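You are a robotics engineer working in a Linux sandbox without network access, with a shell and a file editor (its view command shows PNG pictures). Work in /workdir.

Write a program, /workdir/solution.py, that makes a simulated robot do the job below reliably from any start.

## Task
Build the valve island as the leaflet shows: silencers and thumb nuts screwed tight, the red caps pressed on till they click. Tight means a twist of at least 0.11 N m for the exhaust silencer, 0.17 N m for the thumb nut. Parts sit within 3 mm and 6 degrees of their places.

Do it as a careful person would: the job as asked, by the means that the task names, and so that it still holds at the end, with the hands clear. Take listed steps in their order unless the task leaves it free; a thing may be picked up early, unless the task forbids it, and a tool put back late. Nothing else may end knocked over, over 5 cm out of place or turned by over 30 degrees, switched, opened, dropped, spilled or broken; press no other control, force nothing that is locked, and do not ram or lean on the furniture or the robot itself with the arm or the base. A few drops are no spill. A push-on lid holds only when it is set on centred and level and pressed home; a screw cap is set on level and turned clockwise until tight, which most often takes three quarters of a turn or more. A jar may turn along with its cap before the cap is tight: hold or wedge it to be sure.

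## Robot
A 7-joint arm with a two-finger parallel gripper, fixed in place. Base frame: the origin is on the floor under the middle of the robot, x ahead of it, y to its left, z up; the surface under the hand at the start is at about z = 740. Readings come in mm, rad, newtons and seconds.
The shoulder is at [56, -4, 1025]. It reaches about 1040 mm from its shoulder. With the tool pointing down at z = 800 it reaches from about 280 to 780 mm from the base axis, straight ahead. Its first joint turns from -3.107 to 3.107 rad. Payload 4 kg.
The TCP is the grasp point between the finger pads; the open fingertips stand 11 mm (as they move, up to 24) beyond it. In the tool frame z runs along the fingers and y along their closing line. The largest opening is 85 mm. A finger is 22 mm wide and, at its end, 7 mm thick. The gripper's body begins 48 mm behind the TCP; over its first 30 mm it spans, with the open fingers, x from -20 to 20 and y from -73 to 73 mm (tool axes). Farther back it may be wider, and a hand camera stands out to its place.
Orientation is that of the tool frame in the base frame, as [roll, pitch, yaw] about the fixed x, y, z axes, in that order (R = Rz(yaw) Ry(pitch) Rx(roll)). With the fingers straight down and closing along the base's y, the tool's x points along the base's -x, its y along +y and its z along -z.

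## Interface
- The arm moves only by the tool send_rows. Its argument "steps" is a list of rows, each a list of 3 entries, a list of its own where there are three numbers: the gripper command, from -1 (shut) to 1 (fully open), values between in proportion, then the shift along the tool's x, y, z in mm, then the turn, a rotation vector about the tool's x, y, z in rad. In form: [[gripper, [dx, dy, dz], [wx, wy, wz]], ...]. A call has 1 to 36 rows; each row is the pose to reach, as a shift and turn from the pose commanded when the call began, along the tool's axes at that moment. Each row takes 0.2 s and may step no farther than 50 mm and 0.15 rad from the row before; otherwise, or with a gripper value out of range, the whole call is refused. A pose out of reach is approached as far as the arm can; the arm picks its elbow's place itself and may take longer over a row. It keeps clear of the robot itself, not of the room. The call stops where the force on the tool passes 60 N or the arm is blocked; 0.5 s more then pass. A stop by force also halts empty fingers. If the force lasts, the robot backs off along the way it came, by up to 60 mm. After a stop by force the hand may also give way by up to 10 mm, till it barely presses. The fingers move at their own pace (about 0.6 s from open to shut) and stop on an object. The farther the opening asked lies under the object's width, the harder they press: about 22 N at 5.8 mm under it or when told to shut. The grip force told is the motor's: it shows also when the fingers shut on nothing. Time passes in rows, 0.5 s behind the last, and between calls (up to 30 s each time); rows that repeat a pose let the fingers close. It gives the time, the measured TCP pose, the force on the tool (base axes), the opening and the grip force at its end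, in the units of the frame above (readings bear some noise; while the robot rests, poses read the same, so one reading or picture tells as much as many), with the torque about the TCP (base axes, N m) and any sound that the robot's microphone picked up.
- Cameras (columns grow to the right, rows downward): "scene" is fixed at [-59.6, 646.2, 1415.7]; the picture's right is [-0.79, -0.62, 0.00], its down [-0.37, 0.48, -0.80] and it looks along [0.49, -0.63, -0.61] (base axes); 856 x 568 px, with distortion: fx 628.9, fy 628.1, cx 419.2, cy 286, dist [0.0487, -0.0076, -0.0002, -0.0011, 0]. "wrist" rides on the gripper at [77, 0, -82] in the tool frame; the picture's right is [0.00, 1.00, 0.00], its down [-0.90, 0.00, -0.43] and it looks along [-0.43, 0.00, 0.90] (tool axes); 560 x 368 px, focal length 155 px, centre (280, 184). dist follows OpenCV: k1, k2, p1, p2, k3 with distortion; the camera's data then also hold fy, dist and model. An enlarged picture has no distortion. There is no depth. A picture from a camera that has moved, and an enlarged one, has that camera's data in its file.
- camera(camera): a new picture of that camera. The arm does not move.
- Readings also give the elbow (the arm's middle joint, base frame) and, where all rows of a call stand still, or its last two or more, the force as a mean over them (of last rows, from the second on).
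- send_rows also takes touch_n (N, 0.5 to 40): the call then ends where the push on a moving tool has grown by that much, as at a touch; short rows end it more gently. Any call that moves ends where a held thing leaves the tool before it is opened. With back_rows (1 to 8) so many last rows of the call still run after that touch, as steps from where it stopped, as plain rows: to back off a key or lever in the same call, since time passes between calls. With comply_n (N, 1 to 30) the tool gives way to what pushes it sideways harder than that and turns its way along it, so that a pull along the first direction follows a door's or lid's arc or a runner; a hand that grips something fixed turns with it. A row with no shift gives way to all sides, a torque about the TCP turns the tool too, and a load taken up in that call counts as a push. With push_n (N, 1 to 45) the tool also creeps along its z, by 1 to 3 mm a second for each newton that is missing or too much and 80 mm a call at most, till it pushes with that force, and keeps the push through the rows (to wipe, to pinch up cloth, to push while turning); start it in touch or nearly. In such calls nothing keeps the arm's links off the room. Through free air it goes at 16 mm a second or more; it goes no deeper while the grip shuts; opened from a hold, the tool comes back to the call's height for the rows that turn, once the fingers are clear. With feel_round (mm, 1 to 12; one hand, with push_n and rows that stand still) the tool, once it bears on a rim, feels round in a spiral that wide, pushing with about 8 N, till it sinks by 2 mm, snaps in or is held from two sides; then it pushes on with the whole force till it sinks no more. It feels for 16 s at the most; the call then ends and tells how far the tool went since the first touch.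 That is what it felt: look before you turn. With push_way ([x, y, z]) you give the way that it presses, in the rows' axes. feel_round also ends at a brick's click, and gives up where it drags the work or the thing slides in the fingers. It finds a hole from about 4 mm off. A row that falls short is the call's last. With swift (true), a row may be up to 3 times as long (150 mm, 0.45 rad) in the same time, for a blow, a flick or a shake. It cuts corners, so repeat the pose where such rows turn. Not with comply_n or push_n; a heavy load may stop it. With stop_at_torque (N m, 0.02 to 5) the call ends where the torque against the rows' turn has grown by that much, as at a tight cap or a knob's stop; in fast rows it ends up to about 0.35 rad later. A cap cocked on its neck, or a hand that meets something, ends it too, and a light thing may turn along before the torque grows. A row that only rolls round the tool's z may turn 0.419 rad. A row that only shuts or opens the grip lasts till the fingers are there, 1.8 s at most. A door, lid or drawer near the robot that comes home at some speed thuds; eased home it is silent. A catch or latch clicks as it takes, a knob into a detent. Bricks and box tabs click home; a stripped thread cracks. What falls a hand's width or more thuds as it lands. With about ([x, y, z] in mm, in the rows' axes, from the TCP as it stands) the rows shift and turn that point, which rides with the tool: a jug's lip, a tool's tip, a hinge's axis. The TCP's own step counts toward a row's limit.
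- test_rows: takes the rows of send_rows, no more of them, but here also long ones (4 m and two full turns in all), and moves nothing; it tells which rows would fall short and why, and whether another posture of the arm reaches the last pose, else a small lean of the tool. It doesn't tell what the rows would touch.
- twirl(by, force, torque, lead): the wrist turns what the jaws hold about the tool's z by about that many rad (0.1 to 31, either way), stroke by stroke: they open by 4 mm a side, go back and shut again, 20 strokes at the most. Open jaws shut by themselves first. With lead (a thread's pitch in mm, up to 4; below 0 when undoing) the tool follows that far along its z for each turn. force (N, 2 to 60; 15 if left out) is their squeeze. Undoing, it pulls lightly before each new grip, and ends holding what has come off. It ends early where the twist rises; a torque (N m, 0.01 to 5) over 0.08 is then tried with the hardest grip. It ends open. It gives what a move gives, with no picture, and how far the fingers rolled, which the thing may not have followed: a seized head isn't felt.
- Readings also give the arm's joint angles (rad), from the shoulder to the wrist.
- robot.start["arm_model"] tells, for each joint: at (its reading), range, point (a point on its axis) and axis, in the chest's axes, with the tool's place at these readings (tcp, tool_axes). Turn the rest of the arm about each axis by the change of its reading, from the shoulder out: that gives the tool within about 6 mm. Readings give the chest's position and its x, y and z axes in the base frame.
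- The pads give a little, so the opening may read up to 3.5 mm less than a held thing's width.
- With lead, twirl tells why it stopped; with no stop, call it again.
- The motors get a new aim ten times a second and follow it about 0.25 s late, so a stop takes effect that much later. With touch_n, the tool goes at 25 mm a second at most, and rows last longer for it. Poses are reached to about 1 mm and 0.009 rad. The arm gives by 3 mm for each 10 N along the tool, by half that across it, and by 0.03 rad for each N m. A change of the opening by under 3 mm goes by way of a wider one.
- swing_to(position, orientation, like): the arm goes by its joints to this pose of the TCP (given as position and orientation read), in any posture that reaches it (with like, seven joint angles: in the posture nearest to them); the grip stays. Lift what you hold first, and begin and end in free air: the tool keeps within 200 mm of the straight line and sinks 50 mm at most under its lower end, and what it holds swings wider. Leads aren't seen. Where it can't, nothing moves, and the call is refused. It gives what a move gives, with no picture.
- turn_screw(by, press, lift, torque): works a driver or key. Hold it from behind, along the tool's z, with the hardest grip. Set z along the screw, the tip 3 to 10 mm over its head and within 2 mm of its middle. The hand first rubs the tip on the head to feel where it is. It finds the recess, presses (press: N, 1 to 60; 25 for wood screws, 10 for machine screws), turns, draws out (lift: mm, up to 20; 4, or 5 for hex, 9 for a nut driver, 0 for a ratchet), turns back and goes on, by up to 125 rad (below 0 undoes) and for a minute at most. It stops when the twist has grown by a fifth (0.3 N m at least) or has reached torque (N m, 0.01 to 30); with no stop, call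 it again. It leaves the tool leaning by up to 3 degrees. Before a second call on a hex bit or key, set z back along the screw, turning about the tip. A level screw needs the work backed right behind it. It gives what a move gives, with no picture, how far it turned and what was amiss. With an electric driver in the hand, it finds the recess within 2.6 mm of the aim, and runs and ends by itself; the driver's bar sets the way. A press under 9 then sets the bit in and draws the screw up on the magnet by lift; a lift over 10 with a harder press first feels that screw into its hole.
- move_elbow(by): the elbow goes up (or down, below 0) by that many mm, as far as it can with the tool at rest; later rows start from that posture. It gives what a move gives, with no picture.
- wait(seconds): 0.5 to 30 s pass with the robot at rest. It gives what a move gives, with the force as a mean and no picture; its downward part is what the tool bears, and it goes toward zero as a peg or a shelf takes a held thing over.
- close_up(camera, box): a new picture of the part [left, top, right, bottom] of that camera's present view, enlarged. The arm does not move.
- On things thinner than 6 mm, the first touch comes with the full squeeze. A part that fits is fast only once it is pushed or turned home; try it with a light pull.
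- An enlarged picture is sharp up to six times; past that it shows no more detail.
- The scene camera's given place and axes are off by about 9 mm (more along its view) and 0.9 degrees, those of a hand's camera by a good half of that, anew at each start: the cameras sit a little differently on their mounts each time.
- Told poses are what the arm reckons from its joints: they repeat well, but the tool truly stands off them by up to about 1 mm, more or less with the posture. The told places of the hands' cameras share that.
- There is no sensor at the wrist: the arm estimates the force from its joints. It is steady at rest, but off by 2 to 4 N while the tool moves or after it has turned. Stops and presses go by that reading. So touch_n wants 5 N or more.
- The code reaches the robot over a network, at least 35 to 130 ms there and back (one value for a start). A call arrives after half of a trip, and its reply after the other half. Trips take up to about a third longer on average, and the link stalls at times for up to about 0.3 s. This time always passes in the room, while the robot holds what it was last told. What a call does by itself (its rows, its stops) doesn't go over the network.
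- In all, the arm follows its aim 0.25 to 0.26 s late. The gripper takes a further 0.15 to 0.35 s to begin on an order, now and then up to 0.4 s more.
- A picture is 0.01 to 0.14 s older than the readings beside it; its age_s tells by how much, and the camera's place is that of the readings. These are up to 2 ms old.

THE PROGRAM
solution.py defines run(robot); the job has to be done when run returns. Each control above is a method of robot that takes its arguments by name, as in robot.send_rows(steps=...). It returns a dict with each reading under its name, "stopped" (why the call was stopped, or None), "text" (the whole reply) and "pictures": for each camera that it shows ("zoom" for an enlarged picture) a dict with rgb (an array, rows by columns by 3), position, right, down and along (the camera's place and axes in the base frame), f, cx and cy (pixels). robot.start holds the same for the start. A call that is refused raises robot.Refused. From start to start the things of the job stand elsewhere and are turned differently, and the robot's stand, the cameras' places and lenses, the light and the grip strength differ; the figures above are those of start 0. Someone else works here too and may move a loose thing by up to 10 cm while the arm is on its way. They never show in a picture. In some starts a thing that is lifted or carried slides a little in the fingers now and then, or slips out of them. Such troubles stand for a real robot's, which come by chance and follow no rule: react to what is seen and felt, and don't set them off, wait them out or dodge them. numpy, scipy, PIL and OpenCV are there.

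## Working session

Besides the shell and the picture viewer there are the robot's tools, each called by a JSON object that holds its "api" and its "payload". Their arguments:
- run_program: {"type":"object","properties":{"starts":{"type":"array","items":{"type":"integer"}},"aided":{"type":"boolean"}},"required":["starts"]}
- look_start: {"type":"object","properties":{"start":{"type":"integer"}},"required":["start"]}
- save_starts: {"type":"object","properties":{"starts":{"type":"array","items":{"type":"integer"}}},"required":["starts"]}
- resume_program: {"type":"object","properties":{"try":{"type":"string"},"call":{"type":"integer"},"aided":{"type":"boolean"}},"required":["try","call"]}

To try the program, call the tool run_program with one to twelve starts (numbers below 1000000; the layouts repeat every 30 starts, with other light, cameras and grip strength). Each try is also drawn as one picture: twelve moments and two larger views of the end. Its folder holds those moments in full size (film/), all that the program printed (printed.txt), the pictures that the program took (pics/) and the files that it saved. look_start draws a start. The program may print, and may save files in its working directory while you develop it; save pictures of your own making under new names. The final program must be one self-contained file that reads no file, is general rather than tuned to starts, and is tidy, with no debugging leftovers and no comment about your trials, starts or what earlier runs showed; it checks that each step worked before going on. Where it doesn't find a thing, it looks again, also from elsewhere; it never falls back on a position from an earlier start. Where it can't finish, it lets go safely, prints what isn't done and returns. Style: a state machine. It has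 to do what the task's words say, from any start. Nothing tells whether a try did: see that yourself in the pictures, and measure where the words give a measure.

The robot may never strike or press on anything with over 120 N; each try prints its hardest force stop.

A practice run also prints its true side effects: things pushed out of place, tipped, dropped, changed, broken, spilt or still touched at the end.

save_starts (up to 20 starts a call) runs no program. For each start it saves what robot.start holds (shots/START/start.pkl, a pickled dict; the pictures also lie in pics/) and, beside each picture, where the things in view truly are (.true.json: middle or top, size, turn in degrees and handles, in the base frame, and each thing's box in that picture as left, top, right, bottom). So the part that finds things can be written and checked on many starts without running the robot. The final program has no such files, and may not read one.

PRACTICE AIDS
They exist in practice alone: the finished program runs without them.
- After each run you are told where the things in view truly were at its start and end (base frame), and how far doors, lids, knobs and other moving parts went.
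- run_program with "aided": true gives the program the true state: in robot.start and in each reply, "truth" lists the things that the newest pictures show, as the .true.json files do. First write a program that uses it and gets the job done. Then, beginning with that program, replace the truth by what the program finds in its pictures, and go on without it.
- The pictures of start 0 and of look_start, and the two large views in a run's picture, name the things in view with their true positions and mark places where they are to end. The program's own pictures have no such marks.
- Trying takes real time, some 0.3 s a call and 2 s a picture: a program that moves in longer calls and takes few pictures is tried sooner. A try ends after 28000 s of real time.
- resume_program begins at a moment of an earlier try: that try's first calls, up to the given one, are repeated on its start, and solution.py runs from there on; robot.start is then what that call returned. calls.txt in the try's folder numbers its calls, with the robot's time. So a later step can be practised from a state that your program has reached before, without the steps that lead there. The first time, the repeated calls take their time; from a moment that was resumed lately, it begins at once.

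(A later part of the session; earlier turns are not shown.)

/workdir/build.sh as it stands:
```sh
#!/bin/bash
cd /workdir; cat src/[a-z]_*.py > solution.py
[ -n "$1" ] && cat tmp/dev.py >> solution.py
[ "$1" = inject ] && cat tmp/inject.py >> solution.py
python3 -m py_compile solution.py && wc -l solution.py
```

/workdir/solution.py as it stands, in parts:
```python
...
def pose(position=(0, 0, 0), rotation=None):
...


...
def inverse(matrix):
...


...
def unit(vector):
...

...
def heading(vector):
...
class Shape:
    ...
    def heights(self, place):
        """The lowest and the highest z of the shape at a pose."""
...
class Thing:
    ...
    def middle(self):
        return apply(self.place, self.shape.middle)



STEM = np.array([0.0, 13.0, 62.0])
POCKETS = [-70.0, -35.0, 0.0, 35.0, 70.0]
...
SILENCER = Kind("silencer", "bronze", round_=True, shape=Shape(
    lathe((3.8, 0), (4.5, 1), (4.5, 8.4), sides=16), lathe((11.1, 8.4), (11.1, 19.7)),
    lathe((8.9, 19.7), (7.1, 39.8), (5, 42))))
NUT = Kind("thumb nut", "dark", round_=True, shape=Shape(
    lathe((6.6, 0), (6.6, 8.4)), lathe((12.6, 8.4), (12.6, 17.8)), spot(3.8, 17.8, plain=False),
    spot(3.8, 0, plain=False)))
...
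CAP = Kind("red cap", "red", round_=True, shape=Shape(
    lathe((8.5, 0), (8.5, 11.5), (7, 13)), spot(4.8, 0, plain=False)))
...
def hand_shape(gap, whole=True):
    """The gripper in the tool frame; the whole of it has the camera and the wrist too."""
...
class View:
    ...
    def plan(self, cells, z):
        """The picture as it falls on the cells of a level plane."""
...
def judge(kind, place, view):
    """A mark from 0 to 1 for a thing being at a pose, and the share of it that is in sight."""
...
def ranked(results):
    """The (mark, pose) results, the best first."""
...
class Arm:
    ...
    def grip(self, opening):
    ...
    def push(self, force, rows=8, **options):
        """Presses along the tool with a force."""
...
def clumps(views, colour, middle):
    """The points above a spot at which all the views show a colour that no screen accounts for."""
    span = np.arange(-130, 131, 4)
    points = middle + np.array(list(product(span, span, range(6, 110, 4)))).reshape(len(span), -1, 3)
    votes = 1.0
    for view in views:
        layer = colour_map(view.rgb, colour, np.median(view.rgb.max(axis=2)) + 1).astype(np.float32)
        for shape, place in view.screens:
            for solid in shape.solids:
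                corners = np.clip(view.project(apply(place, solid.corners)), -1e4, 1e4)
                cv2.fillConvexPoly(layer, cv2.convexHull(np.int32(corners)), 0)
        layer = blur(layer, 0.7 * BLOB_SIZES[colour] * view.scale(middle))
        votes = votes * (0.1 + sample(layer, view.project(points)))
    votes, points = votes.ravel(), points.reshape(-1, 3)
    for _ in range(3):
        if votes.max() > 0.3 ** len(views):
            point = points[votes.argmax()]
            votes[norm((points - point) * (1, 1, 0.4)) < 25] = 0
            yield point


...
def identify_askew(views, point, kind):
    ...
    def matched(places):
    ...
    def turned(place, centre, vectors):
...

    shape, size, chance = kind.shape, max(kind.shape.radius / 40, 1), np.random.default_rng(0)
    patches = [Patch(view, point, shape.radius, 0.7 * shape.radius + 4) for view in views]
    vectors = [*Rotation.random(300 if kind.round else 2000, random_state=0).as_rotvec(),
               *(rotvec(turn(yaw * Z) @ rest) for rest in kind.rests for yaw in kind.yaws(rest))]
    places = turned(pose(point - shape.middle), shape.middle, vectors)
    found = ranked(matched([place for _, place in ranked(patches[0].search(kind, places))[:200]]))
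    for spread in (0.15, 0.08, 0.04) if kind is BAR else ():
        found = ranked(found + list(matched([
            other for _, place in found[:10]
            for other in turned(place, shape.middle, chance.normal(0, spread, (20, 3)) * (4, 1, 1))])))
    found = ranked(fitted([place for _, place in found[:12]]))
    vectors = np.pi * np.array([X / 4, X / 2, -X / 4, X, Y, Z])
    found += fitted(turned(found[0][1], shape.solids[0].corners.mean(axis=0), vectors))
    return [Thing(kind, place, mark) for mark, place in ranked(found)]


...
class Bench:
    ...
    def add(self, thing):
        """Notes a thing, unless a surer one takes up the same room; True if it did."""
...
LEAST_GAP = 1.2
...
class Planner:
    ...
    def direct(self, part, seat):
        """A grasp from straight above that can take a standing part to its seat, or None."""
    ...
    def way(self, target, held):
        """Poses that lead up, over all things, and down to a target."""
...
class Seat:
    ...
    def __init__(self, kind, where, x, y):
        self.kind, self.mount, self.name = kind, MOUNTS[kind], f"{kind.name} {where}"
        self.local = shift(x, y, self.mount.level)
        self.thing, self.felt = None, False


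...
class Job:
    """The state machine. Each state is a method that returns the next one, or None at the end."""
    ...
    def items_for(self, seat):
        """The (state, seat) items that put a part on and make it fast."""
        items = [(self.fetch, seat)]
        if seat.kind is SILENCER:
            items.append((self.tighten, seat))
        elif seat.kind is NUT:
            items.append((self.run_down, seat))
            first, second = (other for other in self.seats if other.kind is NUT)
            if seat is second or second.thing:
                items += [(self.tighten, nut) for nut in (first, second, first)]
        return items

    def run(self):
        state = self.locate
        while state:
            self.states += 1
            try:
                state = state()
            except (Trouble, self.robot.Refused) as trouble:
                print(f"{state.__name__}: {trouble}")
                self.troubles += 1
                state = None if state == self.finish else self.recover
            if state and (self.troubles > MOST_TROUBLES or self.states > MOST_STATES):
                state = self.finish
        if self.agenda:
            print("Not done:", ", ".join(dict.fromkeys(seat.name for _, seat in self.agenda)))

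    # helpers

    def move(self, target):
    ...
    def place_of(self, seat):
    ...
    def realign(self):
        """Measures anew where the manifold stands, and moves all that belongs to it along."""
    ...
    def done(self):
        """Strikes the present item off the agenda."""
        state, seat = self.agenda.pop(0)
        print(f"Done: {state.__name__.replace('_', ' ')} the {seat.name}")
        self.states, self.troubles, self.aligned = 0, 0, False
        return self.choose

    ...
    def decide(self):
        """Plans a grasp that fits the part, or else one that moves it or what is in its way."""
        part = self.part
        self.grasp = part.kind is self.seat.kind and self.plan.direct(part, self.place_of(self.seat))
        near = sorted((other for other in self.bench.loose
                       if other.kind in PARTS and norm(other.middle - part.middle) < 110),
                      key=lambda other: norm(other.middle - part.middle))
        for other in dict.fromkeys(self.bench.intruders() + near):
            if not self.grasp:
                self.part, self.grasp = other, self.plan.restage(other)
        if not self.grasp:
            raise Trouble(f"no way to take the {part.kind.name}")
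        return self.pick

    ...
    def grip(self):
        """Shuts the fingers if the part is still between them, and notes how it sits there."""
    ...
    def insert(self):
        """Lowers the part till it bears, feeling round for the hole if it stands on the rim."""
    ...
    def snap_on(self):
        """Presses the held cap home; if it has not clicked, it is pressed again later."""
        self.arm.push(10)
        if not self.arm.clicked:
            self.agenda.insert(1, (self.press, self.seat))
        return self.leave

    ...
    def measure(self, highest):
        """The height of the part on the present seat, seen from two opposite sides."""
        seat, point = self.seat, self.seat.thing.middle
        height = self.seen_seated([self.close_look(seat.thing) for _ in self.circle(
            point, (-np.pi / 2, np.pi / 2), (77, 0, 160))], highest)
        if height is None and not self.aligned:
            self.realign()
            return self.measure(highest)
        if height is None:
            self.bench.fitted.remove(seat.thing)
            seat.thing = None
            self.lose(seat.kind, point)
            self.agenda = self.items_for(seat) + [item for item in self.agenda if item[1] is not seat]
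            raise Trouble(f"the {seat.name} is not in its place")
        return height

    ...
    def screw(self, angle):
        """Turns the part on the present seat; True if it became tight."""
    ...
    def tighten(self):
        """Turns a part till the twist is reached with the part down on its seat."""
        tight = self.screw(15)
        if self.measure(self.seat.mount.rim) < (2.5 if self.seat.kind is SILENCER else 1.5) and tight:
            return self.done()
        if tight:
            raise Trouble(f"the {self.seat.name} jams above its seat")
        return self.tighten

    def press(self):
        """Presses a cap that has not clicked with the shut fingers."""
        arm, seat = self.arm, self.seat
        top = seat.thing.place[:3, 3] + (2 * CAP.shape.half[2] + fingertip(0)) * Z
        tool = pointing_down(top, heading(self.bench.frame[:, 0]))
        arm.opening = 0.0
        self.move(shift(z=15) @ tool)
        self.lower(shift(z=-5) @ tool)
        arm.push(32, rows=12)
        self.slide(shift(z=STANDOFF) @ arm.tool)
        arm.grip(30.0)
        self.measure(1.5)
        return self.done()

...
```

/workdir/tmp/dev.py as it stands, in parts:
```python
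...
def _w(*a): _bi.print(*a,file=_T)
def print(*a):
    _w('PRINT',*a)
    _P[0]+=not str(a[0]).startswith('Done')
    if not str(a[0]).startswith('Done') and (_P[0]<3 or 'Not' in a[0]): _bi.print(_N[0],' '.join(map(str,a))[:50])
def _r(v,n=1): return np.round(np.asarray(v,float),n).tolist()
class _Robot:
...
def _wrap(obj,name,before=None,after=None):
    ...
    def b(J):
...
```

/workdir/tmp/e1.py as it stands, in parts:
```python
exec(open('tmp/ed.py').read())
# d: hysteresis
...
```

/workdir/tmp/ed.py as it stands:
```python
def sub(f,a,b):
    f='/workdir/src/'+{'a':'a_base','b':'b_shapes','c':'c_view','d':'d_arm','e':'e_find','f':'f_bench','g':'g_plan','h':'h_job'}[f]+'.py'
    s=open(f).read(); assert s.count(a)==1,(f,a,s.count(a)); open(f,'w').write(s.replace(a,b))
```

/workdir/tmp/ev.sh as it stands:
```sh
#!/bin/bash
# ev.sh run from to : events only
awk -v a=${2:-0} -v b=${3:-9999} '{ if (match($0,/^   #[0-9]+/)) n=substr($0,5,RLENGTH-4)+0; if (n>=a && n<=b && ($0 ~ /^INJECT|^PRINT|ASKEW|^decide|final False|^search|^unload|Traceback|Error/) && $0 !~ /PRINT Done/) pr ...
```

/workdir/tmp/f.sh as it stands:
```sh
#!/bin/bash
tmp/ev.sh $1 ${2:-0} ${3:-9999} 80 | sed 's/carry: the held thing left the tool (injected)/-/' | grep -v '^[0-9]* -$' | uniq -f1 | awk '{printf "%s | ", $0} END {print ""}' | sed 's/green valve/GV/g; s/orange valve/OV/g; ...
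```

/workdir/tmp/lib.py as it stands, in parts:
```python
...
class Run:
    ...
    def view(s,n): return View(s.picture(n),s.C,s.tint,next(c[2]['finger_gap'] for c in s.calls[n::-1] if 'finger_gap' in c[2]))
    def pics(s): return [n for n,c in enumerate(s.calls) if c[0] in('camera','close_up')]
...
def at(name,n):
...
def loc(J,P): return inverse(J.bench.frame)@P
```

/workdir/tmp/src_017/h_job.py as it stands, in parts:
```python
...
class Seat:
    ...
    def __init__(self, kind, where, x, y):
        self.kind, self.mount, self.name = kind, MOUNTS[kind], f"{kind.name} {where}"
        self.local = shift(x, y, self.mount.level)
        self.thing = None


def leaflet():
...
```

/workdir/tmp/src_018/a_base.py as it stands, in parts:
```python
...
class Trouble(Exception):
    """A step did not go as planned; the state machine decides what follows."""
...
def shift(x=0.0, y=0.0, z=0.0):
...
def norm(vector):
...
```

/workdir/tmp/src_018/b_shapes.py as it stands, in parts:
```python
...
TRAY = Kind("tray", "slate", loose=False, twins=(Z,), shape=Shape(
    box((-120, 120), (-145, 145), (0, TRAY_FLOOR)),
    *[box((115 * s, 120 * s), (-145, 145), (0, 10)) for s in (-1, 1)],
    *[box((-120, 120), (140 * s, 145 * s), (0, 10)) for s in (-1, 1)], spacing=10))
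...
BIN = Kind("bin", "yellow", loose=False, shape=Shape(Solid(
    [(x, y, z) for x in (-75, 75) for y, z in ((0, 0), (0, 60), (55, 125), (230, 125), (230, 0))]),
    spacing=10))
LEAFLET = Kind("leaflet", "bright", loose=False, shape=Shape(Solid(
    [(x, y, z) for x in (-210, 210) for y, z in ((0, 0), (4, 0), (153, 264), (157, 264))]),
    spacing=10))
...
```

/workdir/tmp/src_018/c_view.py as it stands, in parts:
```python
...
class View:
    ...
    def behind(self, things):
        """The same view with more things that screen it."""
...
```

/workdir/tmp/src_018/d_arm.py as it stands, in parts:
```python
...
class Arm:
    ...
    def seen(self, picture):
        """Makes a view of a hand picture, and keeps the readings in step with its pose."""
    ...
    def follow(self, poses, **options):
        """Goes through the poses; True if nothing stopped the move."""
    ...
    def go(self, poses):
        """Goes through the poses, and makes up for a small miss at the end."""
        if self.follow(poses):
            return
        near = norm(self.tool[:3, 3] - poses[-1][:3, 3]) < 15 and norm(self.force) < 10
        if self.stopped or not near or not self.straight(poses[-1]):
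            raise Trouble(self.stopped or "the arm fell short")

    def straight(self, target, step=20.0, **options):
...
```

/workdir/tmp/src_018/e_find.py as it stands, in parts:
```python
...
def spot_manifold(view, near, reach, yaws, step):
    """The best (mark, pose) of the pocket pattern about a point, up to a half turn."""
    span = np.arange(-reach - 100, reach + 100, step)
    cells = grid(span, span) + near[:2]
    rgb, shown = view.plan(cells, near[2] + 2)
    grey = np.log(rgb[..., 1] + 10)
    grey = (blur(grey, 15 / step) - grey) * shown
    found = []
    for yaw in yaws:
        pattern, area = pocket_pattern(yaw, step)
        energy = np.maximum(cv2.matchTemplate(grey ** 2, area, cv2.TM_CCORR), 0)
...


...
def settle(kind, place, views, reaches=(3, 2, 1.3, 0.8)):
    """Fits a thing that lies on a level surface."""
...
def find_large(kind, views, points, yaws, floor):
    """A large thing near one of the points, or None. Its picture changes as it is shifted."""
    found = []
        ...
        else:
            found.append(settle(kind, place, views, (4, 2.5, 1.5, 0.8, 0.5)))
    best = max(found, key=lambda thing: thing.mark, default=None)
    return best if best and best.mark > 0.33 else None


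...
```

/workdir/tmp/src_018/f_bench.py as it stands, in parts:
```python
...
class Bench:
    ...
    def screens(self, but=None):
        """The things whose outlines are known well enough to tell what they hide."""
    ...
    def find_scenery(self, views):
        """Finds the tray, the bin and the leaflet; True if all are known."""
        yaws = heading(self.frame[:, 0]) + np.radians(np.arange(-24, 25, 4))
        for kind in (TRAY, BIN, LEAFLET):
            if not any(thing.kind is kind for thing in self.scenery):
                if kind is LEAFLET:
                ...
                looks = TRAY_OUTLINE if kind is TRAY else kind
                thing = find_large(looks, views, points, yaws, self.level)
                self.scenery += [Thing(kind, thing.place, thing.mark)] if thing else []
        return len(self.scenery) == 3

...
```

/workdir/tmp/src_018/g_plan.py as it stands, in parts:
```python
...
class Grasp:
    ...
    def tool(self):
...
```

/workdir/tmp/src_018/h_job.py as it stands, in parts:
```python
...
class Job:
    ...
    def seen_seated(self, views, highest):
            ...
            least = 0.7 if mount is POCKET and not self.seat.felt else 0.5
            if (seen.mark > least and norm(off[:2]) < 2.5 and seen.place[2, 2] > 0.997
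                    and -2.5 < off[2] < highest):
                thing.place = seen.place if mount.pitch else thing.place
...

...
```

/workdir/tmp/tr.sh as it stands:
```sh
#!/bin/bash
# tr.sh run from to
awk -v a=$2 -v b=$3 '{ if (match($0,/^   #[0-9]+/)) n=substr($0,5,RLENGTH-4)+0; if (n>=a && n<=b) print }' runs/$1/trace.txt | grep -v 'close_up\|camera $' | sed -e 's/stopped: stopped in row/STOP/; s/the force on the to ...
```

View /workdir/tmp/a.png

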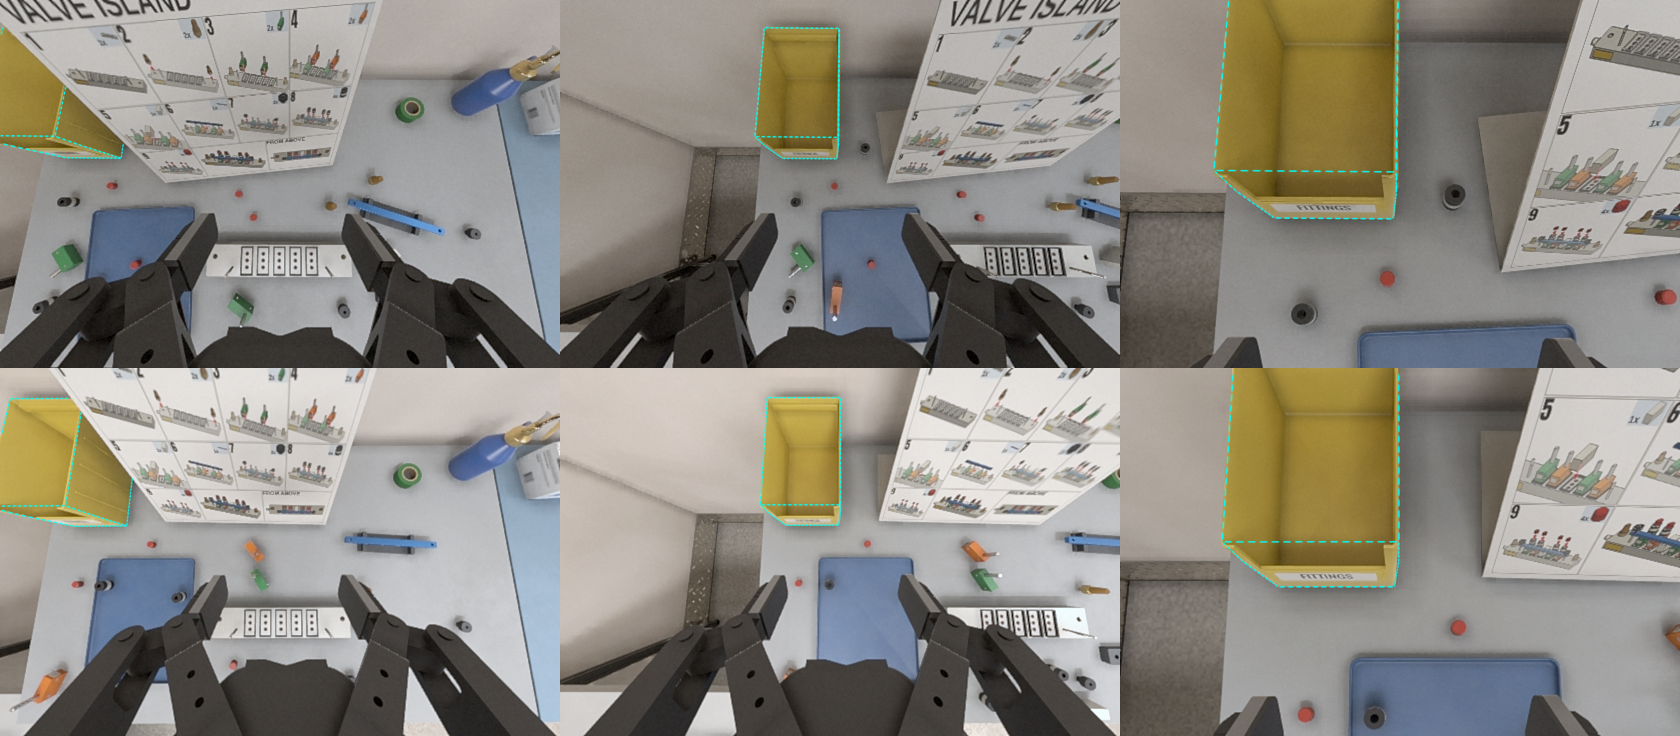

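```bash
cd /workdir; export OMP_NUM_THREADS=1; cat > tmp/e2.py <<'E'
exec(open('tmp/ed.py').read())
sub('b','''    [(x, y, z) for x in (-75, 75) for y, z in ((0, 0), (0, 60), (55, 125), (230, 125), (230, 0))]),
    spacing=10))''','''    [(x, y, z) for x, z in ((-70, 0), (70, 0), (-75, 123), (75, 123)) for y in (0, 232)]), spacing=10))''')
sub('f','''        for kind in (TRAY, BIN, LEAFLET):
''','''        for kind in (LEAFLET, TRAY, BIN):
''')
sub('f','''                thing = find_large(looks, views, points, yaws, self.level)
''','''                behind = [view.behind(self.screens()) for view in views]
                thing = find_large(looks, behind, points, yaws, self.level)
''')
sub('h','''            if (seen.mark > least and norm(off[:2]) < 2.5 and seen.place[2, 2] > 0.997
                    and -2.5 < off[2] < highest):''','''            if (seen.mark > least and norm(off[:2]) < 2.5 and -3.5 < off[2] < highest
                    and seen.place[2, 2] > (0.99 if mount.pitch else 0.997)):''')
sub('d','''        """Goes through the poses, and makes up for a small miss at the end."""
        if self.follow(poses):
            return
        near = norm(self.tool[:3, 3] - poses[-1][:3, 3]) < 15 and norm(self.force) < 10
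        if self.stopped or not near or not self.straight(poses[-1]):
            raise Trouble(self.stopped or "the arm fell short")
''','''        """Goes through the poses. After a small miss it lets the arm settle, then makes up for it."""
        if self.follow(poses):
            return
        if not self.stopped and norm((self.tool - poses[-1])[:3, 3]) < 15 and norm(self.force) < 10:
            self.aim = poses[-1].copy()
            if self.follow([self.aim]) or self.straight(poses[-1]):
                return
        raise Trouble(self.stopped or "the arm fell short")
''')
E
python3 tmp/e2.py; cat > tmp/t9.py <<'E'
exec(open('tmp/lib.py').read())
import sys
for d in sorted(glob.glob(sys.argv[1])):
    R,J=at(d[5:],48); b=J.bench; b.scenery=[]; b.fitted=[]; b.loose=[]; W=[n for n in R.pics()[6:18] if R.calls[n][0]=='camera']; t0=time.time()
    b.find_scenery([R.view(n) for n in W]); print(d[5:],*['%s %.2f %s'%(t.kind.name[0],t.mark,np.round(loc(J,t.place)[:2,3])) for t in b.scenery],'%.0f s'%(time.time()-t0),flush=True)
E
python3 tmp/t9.py 'runs/014_*' > tmp/o2.txt & python3 tmp/t9.py 'runs/018_*'; wait; cat tmp/o2.txt
```

```text
018_start1 l 0.71 [ -8. 245.] t 0.78 [-339.    6.] b 0.77 [-475.  236.] 8 s
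018_start13 l 0.71 [ 28. 237.] t 0.88 [-339.    5.] b 0.78 [-478.  237.] 8 s
018_start14 l 0.74 [-95. 178.] t 0.88 [-339.    5.] b 0.80 [-477.  236.] 8 s
018_start15 l 0.70 [ 38. 225.] t 0.87 [-311.   23.] b 0.79 [-477.  237.] 8 s
018_start16 l 0.67 [-25. 242.] t 0.70 [-339.   10.] b 0.74 [-478.  236.] 10 s
018_start17 l 0.75 [ 56. 236.] t 0.86 [-345.   -5.] b 0.80 [-476.  235.] 8 s
018_start18 l 0.73 [-62. 208.] t 0.80 [-339.   11.] b 0.78 [-476.  238.] 8 s
018_start32 l 0.71 [ 38. 221.] t 0.86 [-339.    6.] b 0.77 [-477.  238.] 9 s
018_start38 l 0.76 [ 42. 224.] t 0.88 [-339.    6.] b 0.68 [-480.  238.] 9 s
018_start4 l 0.72 [-36. 240.] t 0.72 [-359.   16.] b 0.70 [-481.  237.] 9 s
018_start41 l 0.70 [ -6. 256.] t 0.89 [-340.    5.] b 0.75 [-480.  236.] 8 s
018_start5 l 0.66 [ 72. 192.] t 0.77 [-337.    8.] b 0.75 [-475.  238.] 8 s
014_start0 l 0.66 [ 52. 228.] t 0.75 [-319.   15.] b 0.64 [-481.  236.] 9 s
014_start10 l 0.74 [ 26. 243.] t 0.89 [-338.    5.] b 0.77 [-477.  236.] 8 s
014_start11 l 0.70 [ -2. 250.] t 0.86 [-339.    6.] b 0.80 [-476.  235.] 8 s
014_start12 l 0.73 [-27. 229.] t 0.88 [-339.    5.] b 0.68 [-481.  237.] 6 s
014_start2 l 0.64 [ 37. 221.] t 0.82 [-339.    6.] b 0.68 [-480.  237.] 9 s
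014_start3 l 0.70 [-34. 228.] t 0.87 [-338.    5.] b 0.81 [-477.  237.] 8 s
014_start6 l 0.70 [-74. 193.] t 0.84 [-321.  -35.] b 0.39 [-480.  254.] 7 s
014_start7 l 0.70 [  5. 240.] t 0.87 [-340.    6.] b 0.78 [-480.  237.] 8 s
014_start8 l 0.68 [ 41. 223.] t 0.84 [-340.    5.] b 0.69 [-481.  237.] 8 s
014_start9 l 0.67 [-92. 238.] t 0.85 [-338.    6.] b 0.82 [-476.  236.] 9 s
```

```bash
cd /workdir; export OMP_NUM_THREADS=1; cat > tmp/e2.py <<'E'
exec(open('tmp/ed.py').read())
sub('e','''            found.append(settle(kind, place, views, (4, 2.5, 1.5, 0.8, 0.5)))
    best = max(found, key=lambda thing: thing.mark, default=None)
    return best if best and best.mark > 0.33 else None
''','''            found.append(settle(kind, place, views, reaches))
    if not found:
        return None
    place = max(found, key=lambda thing: thing.mark).place
    best = max((settle(kind, place @ shift(x, y), views, reaches)
                for x, y in product((0, -15, 15), repeat=2)), key=lambda thing: thing.mark)
    return best if best.mark > 0.33 else None
''')
sub('e','''    found = []
    for view, point in product(views, points):
''','''    found, reaches = [], (4, 2.5, 1.5, 0.8, 0.5)
    for view, point in product(views, points):
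''')
E
python3 tmp/e2.py; python3 tmp/t9.py 'runs/014_start[026]' > tmp/o2.txt & python3 tmp/t9.py 'runs/017_start1[349]'; wait; cat tmp/o2.txt; ./build.sh dev; tmp/f.sh 018_start14 0 9999 2500
```

```text
017_start13 l 0.74 [ 28. 237.] t 0.87 [-338.    6.] b 0.78 [-476.  237.] 11 s
017_start14 l 0.69 [-95. 178.] t 0.90 [-339.    5.] b 0.82 [-476.  237.] 10 s
017_start19 l 0.66 [-128.  215.] t 0.79 [-339.    5.] b 0.65 [-478.  236.] 10 s
014_start0 l 0.69 [ 52. 227.] t 0.75 [-319.   15.] b 0.64 [-481.  236.] 11 s
014_start2 l 0.65 [ 38. 220.] t 0.82 [-339.    6.] b 0.68 [-480.  237.] 11 s
014_start6 l 0.70 [-74. 193.] t 0.84 [-321.  -35.] b 0.72 [-476.  237.] 9 s
2237 solution.py
34 d SIL 0.84 [-166,-141,-31] | 65 d SIL 0.86 [234,5,-31] | 96 d GV 0.90 [-293,79,-27] | 104 carry: stopped in row 8: the held thing left the tool; the commanded pose is | 106 s | 110 d GV 0.89 [-293,78,-27] | 130 d GV 0.86 [-526,-46,-31] | 147 d OV 0.92 [-100,123,-31] | 164 d OV 0.93 [-11,-164,-31] | 172 carry: stopped in row 8: the held thing left the tool; the commanded pose is | 174 s | 180 d OV(L) 0.94 [-25,-150,-21] | 180 > o65 t35 [130,-90,-31] up 1.0 | 188 set_down: stopped in row 8: the held thing left the tool; the commanded pose | 190 s | 197 d OV(L) 0.94 [6,-128,-21] | 197 > o65 t0 [-15,-178,-21] up 0.0 | 216 d OV(L) 0.95 [-15,-178,-21] | 216 > o65 t35 [130,-90,-31] up 1.0 | 234 d OV 0.93 [131,-90,-31] | 254 d BLK 0.97 [148,102,-31] | 272 d BAR 0.83 [346,146,-15] | 272 > o29 t9 [220,90,-31] up 1.0 CANT | 287 d BAR 0.87 [220,90,-31] | 295 carry: stopped in row 7: the held thing left the tool; the commanded pose is | 297 s | 304 d BAR 0.86 [221,91,-31] | 324 d NUT 0.74 [72,66,-31] | 372 d NUT 0.82 [137,-178,-31] | 377 grip: the NUT is not between the fingers | 379 s | 383 d NUT 0.83 [187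,-107,-31] | 468 d coil 0.77 [-80,-72,-31] | 485 d coil 0.88 [-181,64,-31] | 502 d coil 0.78 [-343,-92,-27] | 519 d coil 0.77 [-413,-99,-27] | 537 d CAP 0.98 [-106,-111,-31] | 556 d CAP 0.99 [-160,107,-31] | 575 d CAP 0.95 [-299,-82,-27] | 595 d CAP 0.95 [-498,34,-31] | 
```

```bash
cd /workdir; ./build.sh; awk 'length>100 {print FILENAME":"FNR": "$0}' src/*.py; python3 -m pyflakes solution.py 2>&1 | head; python3 - <<'E'
import re,ast
s=open('/workdir/solution.py').read()
t=ast.parse(s)
names=set()
for n in ast.walk(t):
    if isinstance(n,(ast.FunctionDef,ast.ClassDef)): names.add(n.name)
    if isinstance(n,ast.Name) and isinstance(n.ctx,ast.Store) and n.id.isupper(): names.add(n.id)
    if isinstance(n,ast.Attribute) and isinstance(n.ctx,ast.Store): names.add(n.attr)
    if isinstance(n,ast.alias): names.add((n.asname or n.name))
print([n for n in names if len(re.findall(r'\b%s\b'%re.escape(n),s))<2])
print([m.start() for m in re.finditer(r'\n\n\n\n',s)])
E
```

```text
2167 solution.py
src/b_shapes.py:186:     [(x, y, z) for x, z in ((-70, 0), (70, 0), (-75, 123), (75, 123)) for y in (0, 232)]), spacing=10))
src/c_view.py:258:             layer = np.r_[np.round(heading(trace.normals.T) * 8 / np.pi) % 8, np.full(len(share), 8)]
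src/d_arm.py:166:         """Goes through the poses. After a small miss it lets the arm settle, then makes up for it."""
src/e_find.py:154:     points = middle + np.array(list(product(span, span, range(6, 110, 4)))).reshape(len(span), -1, 3)
src/e_find.py:204:             for other in turned(place, shape.middle, chance.normal(0, spread, (20, 3)) * (4, 1, 1))])))
src/g_plan.py:10: STYLES = [[(0, 0)], [(5, 0), (-5, 0), (0, 0.15), (0, -0.15)], [(8, 0), (-8, 0), (0, 0.3), (0, -0.3)]]
src/g_plan.py:143:             level = unit(np.cross(Z, axis)) if abs(axis[2]) < 0.5 else unit(part.place[2, :3] * (1, 1, 0))
src/g_plan.py:160:         fall = max(LEAST_GAP + 0.5 - hand_shape(round(grasp.width)).heights(base @ grasp.hold)[0], 0)
src/g_plan.py:231:         for rise, pull in product((0, 40, 100, 200), (0, 20, -20, 40, -40, -80, *range(60, 520, 20))):
src/h_job.py:278:         """Chooses a loose part for the present seat. A lost one may be in the way, so it is sought."""
src/h_job.py:316:         self.grasp = part.kind is self.seat.kind and self.plan.direct(part, self.place_of(self.seat))
src/h_job.py:348:         mark, share = judge(part.kind, settle(part.kind, part.place, [view], (1.3, 0.8)).place, view)
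src/h_job.py:424:         if not self.aligned and (mark < 0.4 or norm((place - self.place_of(self.seat))[:3, 3]) > 1.5):
src/h_job.py:427:         held.goal = pose(place[:3, 3], (place @ inverse(self.place_of(self.seat)) @ held.goal)[:3, :3])
src/h_job.py:462:         return self.screw_on if mount.pitch else self.snap_on if held.part.kind is CAP else self.leave
src/h_job.py:524:             self.agenda = self.items_for(seat) + [item for item in self.agenda if item[1] is not seat]
src/h_job.py:554:         if self.measure(self.seat.mount.rim) < (2.5 if self.seat.kind is SILENCER else 1.5) and tight:
src/h_job.py:581:         self.agenda = [(self.check, seat) for seat in self.seats if seat.kind in (SILENCER, NUT, CAP)]
python3.13: No module named pyflakes
[]
[8997]
```

```bash
cd /workdir; tmp/tr.sh 018_start5 488 500 170; for r in runs/018_*; do awk '/^insert \[red/{t=1} /^leave/{if(t)printf "| "; t=0} t&&/HEIGHT/&&!h{printf "h%s ",$4} t&&/heard/{match($0,/(touch_n|push_n)/); printf "%s ", substr($0,RSTART,4)}' $r/trace.txt; echo; done; grep -l '^press' runs/*/trace.txt
```

```text
   #488 t1198 8 {'touch_n': 7} [35.4,11.9,83.6] gap 16.8 F [-1.3,1.4,0.1] j3 0.01 j7 0.36 STOP 8: touch heard: snap
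  HEIGHT red cap 0.1 off [-0.27,-1.11]
  HEIGHT red cap 0.1 off [-0.27,-1.11]
snap_on [red cap on valve 4] cpu 76 
   #489 t1200 8 {'push_n': 10} [35.5,12.1,83.5] gap 16.8 F [-4.2,3.4,9.4] j3 0.00 j7 0.36
leave [red cap on valve 4] cpu 76 
   #490 t1201 1  [35.5,12.1,83.5] gap 16.8 F [-2.4,3.0,2.5] j3 0.00 j7 0.36
   #491 t1202 1  [36.0,12.5,82.3] gap 24.8 F [-1.4,1.7,1.2] j3 0.01 j7 0.36
   #492 t1204 4  [35.8,12.2,137.5] gap 24.8 F [1.0,-1.1,-0.8] j3 0.01 j7 0.36
check [red cap on valve 4] cpu 76 
  SEATED red cap 1 0.96 [0.7,-0.15,1.37] tilt 0.4
PRINT Done: check the red cap on valve 4
inspect [red cap on valve 5] cpu 76 red cap 0.89 [-495.0,33.0,-31.0]
   #494 t1208 13  [-471.2,8.8,105.1] gap 24.8 F [-0.3,0.0,-0.6] j3 -0.19 j7 -0.11
decide [red cap on valve 5] cpu 77 red cap 0.87 [-495.0,34.0,-31.0]
  GRASP final True open 30 tilt 0 goal [70.0,13.0,53.0] up 1.0 
pick [red cap on valve 5] cpu 77 red cap 0.87 [-495.0,34.0,-31.0]
   #496 t1211 4  [-495.7,33.6,53.9] gap 30.1 F [-0.9,0.0,0.3] j3 -0.20 j7 -0.05
   #498 t1212 1  [-494.4,33.5,45.7] gap 30.1 F [-1.4,-0.2,0.2] j3 -0.19 j7 -0.05
   #499 t1214 10 {'touch_n': 7} [-493.8,33.2,-1.4] gap 30.1 F [1.9,0.4,-0.7] j3 -0.18 j7 -0.06
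grip [red cap on valve 5] cpu 77 
touc h0.1 h0.1 | touc h0.8 h0.8 | touc h0.5 h0.5 | touc h0.3 h0.3 | 
touc h0.3 h0.3 | touc h0.2 h0.2 | touc h0.4 h0.4 | touc h0.4 h0.4 | 
touc h0.6 h0.6 | touc h0.6 h0.6 | h8.2 push h0.4 | touc h0.0 h0.0 | 
touc h0.2 h0.2 | touc h-0.0 h-0.0 | touc h0.1 h0.1 | touc h0.0 h0.0 | 
touc h0.2 h0.2 | touc h-0.0 h-0.0 | touc h0.1 h0.1 | touc h0.3 h0.3 | 
touc h0.4 h0.4 | touc h0.0 h0.0 | touc h0.5 h0.5 | touc h0.4 h0.4 | 
touc h0.8 h0.8 | touc h0.8 h0.8 | touc h0.3 h0.3 | touc h0.3 h0.3 | 
touc h0.5 h0.5 | touc h0.3 h0.3 | touc h0.3 h0.3 | touc h0.3 h0.3 | 
touc h0.4 h0.4 | touc h0.6 h0.6 | touc h0.4 h0.4 | touc h0.2 h0.2 | 
touc h0.6 h0.6 | touc h0.2 h0.2 | touc h-0.2 h-0.2 | touc h0.6 h0.6 | 
touc h0.2 h0.2 | touc h-0.0 h-0.0 | touc h0.5 h0.5 | touc h0.1 h0.1 | 
touc h0.5 h0.5 | touc h0.7 h0.7 | touc h0.1 h0.1 | touc h0.3 h0.3 | 
```

```bash
cd /workdir; export OMP_NUM_THREADS=1; cat > tmp/e2.py <<'E'
exec(open('tmp/ed.py').read())
sub('b','''    [(x, y, z) for x, z in ((-70, 0), (70, 0), (-75, 123), (75, 123)) for y in (0, 232)]), spacing=10))''',
'''    [(x, y, z) for x, z in ((-70, 0), (70, 0), (-75, 123), (75, 123)) for y in (0, 232)]),
    spacing=10))''')
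sub('b','''self.shape.middle)



STEM''','''self.shape.middle)


STEM''')
sub('c','''            layer = np.r_[np.round(heading(trace.normals.T) * 8 / np.pi) % 8, np.full(len(share), 8)]
''','''            directions = np.round(heading(trace.normals.T) * 8 / np.pi) % 8
            layer = np.r_[directions, np.full(len(share), 8)]
''')
sub('d','After a small miss it lets the arm settle, then makes up for it.','After a small miss it lets the arm settle, or corrects it.')
sub('e','''    span = np.arange(-130, 131, 4)
    points = middle + np.array(list(product(span, span, range(6, 110, 4)))).reshape(len(span), -1, 3)
''','''    span, heights = range(-130, 131, 4), range(6, 110, 4)
    points = middle + np.array(list(product(span, span, heights))).reshape(len(span), -1, 3)
''')
sub('e','''        found = ranked(found + list(matched([
            other for _, place in found[:10]
            for other in turned(place, shape.middle, chance.normal(0, spread, (20, 3)) * (4, 1, 1))])))
''','''        places = [other for _, place in found[:10] for other in turned(
            place, shape.middle, chance.normal(0, spread, (20, 3)) * (4, 1, 1))]
        found = ranked(found + list(matched(places)))
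''')
sub('g','''STYLES = [[(0, 0)], [(5, 0), (-5, 0), (0, 0.15), (0, -0.15)], [(8, 0), (-8, 0), (0, 0.3), (0, -0.3)]]''',
'''STYLES = [[(0, 0)],
          [(5, 0), (-5, 0), (0, 0.15), (0, -0.15)],
          [(8, 0), (-8, 0), (0, 0.3), (0, -0.3)]]''')
sub('g','''            level = unit(np.cross(Z, axis)) if abs(axis[2]) < 0.5 else unit(part.place[2, :3] * (1, 1, 0))''',
'''            level = unit(np.cross(Z, axis) if abs(axis[2]) < 0.5 else part.place[2, :3] * (1, 1, 0))''')
sub('g','''        fall = max(LEAST_GAP + 0.5 - hand_shape(round(grasp.width)).heights(base @ grasp.hold)[0], 0)
''','''        lowest, _ = hand_shape(round(grasp.width)).heights(base @ grasp.hold)
        fall = max(LEAST_GAP + 0.5 - lowest, 0)
''')
sub('g','''        for rise, pull in product((0, 40, 100, 200), (0, 20, -20, 40, -40, -80, *range(60, 520, 20))):
''','''        pulls = (0, 20, -20, 40, -40, -80, *range(60, 520, 20))
        for rise, pull in product((0, 40, 100, 200), pulls):
''')
sub('h','''"""Chooses a loose part for the present seat. A lost one may be in the way, so it is sought."""''','''"""Chooses a loose part for the present seat. A lost one is sought: it may be in the way."""''')
sub('h','''        part = self.part
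        self.grasp = part.kind is self.seat.kind and self.plan.direct(part, self.place_of(self.seat))
''','''        part, seat = self.part, self.seat
        self.grasp = self.plan.direct(part, self.place_of(seat)) if part.kind is seat.kind else None
''')
sub('h','''        mark, share = judge(part.kind, settle(part.kind, part.place, [view], (1.3, 0.8)).place, view)
''','''        seen = settle(part.kind, part.place, [view], (1.3, 0.8))
        mark, share = judge(part.kind, seen.place, view)
''')
sub('h','''        if not self.aligned and (mark < 0.4 or norm((place - self.place_of(self.seat))[:3, 3]) > 1.5):
            self.realign()
            return self.carry
        held.goal = pose(place[:3, 3], (place @ inverse(self.place_of(self.seat)) @ held.goal)[:3, :3])
''','''        expected = self.place_of(self.seat)
        if not self.aligned and (mark < 0.4 or norm((place - expected)[:3, 3]) > 1.5):
            self.realign()
            return self.carry
        held.goal = pose(place[:3, 3], (place @ inverse(expected) @ held.goal)[:3, :3])
''')
sub('h','''        return self.screw_on if mount.pitch else self.snap_on if held.part.kind is CAP else self.leave
''','''        if mount.pitch:
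            return self.screw_on
        return self.snap_on if held.part.kind is CAP else self.leave
''')
sub('h','''            self.agenda = self.items_for(seat) + [item for item in self.agenda if item[1] is not seat]
''','''            others = [item for item in self.agenda if item[1] is not seat]
            self.agenda = self.items_for(seat) + others
''')
sub('h','''        tight = self.screw(15)
        if self.measure(self.seat.mount.rim) < (2.5 if self.seat.kind is SILENCER else 1.5) and tight:
            return self.done()
''','''        tight, height = self.screw(15), self.measure(self.seat.mount.rim)
        if tight and height < (2.5 if self.seat.kind is SILENCER else 1.5):
            return self.done()
''')
sub('h','''        self.agenda = [(self.check, seat) for seat in self.seats if seat.kind in (SILENCER, NUT, CAP)]
''','''        self.agenda = [(self.check, seat) for seat in self.seats
                       if seat.kind in (SILENCER, NUT, CAP)]
''')
# caps
sub('h','''        self.thing, self.felt = None, False
''','''        self.thing = None
        self.felt = self.clicked = False  # whether the part was felt to bear, and heard to snap
''')
sub('h','''            items.append((self.tighten, seat))
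        elif''','''            items.append((self.tighten, seat))
        elif seat.kind is CAP:
            items.append((self.press, seat))
        elif''')
sub('h','''        """Presses the held cap home; if it has not clicked, it is pressed again later."""
        self.arm.push(10)
        if not self.arm.clicked:
            self.agenda.insert(1, (self.press, self.seat))
''','''        """Presses the held cap home, and listens for its click."""
        self.arm.push(10)
        self.seat.clicked = self.arm.clicked
''')
sub('h','''        """Presses a cap that has not clicked with the shut fingers."""
        arm, seat = self.arm, self.seat
''','''        """Presses a cap with the shut fingers, unless it has clicked already."""
        arm, seat = self.arm, self.seat
        if seat.clicked:
            return self.done()
''')
sub('h','''        self.measure(1.5)
''','''        self.measure(3.0)
''')
sub('h','''            seat.thing = None
            self.lose''','''            seat.thing, seat.clicked = None, False
            self.lose''')
# prints and errors
sub('h','''        state, seat = self.agenda.pop(0)
        print(f"Done: {state.__name__.replace('_', ' ')} the {seat.name}")
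''','''        self.agenda.pop(0)
''')
sub('h','''            except (Trouble, self.robot.Refused) as trouble:''','''            except (Trouble, self.robot.Refused, ArithmeticError, ValueError, cv2.error) as trouble:''')
sub('h','''            print("Not done:", ", ".join(dict.fromkeys(seat.name for _, seat in self.agenda)))
''','''            print("Not done:", ", ".join(dict.fromkeys(seat.name for _, seat in self.agenda)))
        else:
            print("The valve island is built.")
''')
E
python3 tmp/e2.py; awk 'length>100 {print FILENAME":"FNR": "$0}' src/*.py
cat >> tmp/dev.py <<'E'
_wrap(Job,'done',lambda J:_w('PRINT Done:',J.agenda[0][0].__name__,J.agenda[0][1].name))
E
sed -i "s/if not str(a\[0\]).startswith('Done') and (_P\[0\]<3 or 'Not' in a\[0\])/if _P[0]<3 or 'Not' in a[0] or 'built' in a[0]/" tmp/dev.py
cat > tmp/inject2.py <<'E'
# ---- dev only: lets parts go just over their seats, to practise the recovery
_I=dict(rng=None,per={})
_lower=Job.lower
def lower(J,target,step=2.0,slack=np.inf):
    if _I['rng'] is None: _I['rng']=np.random.default_rng(int(abs(sum(J.robot.start['position']))*10)+SEED)
    if J.held and J.held.final and slack==3.5 and J.seat.name not in _I['per']:
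        _I['per'][J.seat.name]=1
        if _I['rng'].random()<(0.7 if J.seat.kind is CAP else CHANCE):
            up=_I['rng'].choice([0,0,8,20]); _lower(J,shift(z=up)@target,step,slack); _w('INJECT',J.seat.name,up)
            J.arm.grip(J.held.width+8); raise Trouble('the held thing left the tool (injected)')
    return _lower(J,target,step,slack)
Job.lower=lower
_search=Job.search
def search(J): return J.finish if J.searches[J.seat.kind]>=8 else _search(J)
Job.search=search
SEED,CHANCE=1,0.3
E
cat >> build.sh <<'E'
E
sed -i 's|^python3 -m py_compile|[ "$1" = inject2 ] \&\& cat tmp/inject2.py >> solution.py\npython3 -m py_compile|' build.sh; cat build.sh; ./build.sh inject2
```

```text
#!/bin/bash
cd /workdir; cat src/[a-z]_*.py > solution.py
[ -n "$1" ] && cat tmp/dev.py >> solution.py
[ "$1" = inject ] && cat tmp/inject.py >> solution.py
[ "$1" = inject2 ] && cat tmp/inject2.py >> solution.py
python3 -m py_compile solution.py && wc -l solution.py
2270 solution.py
```

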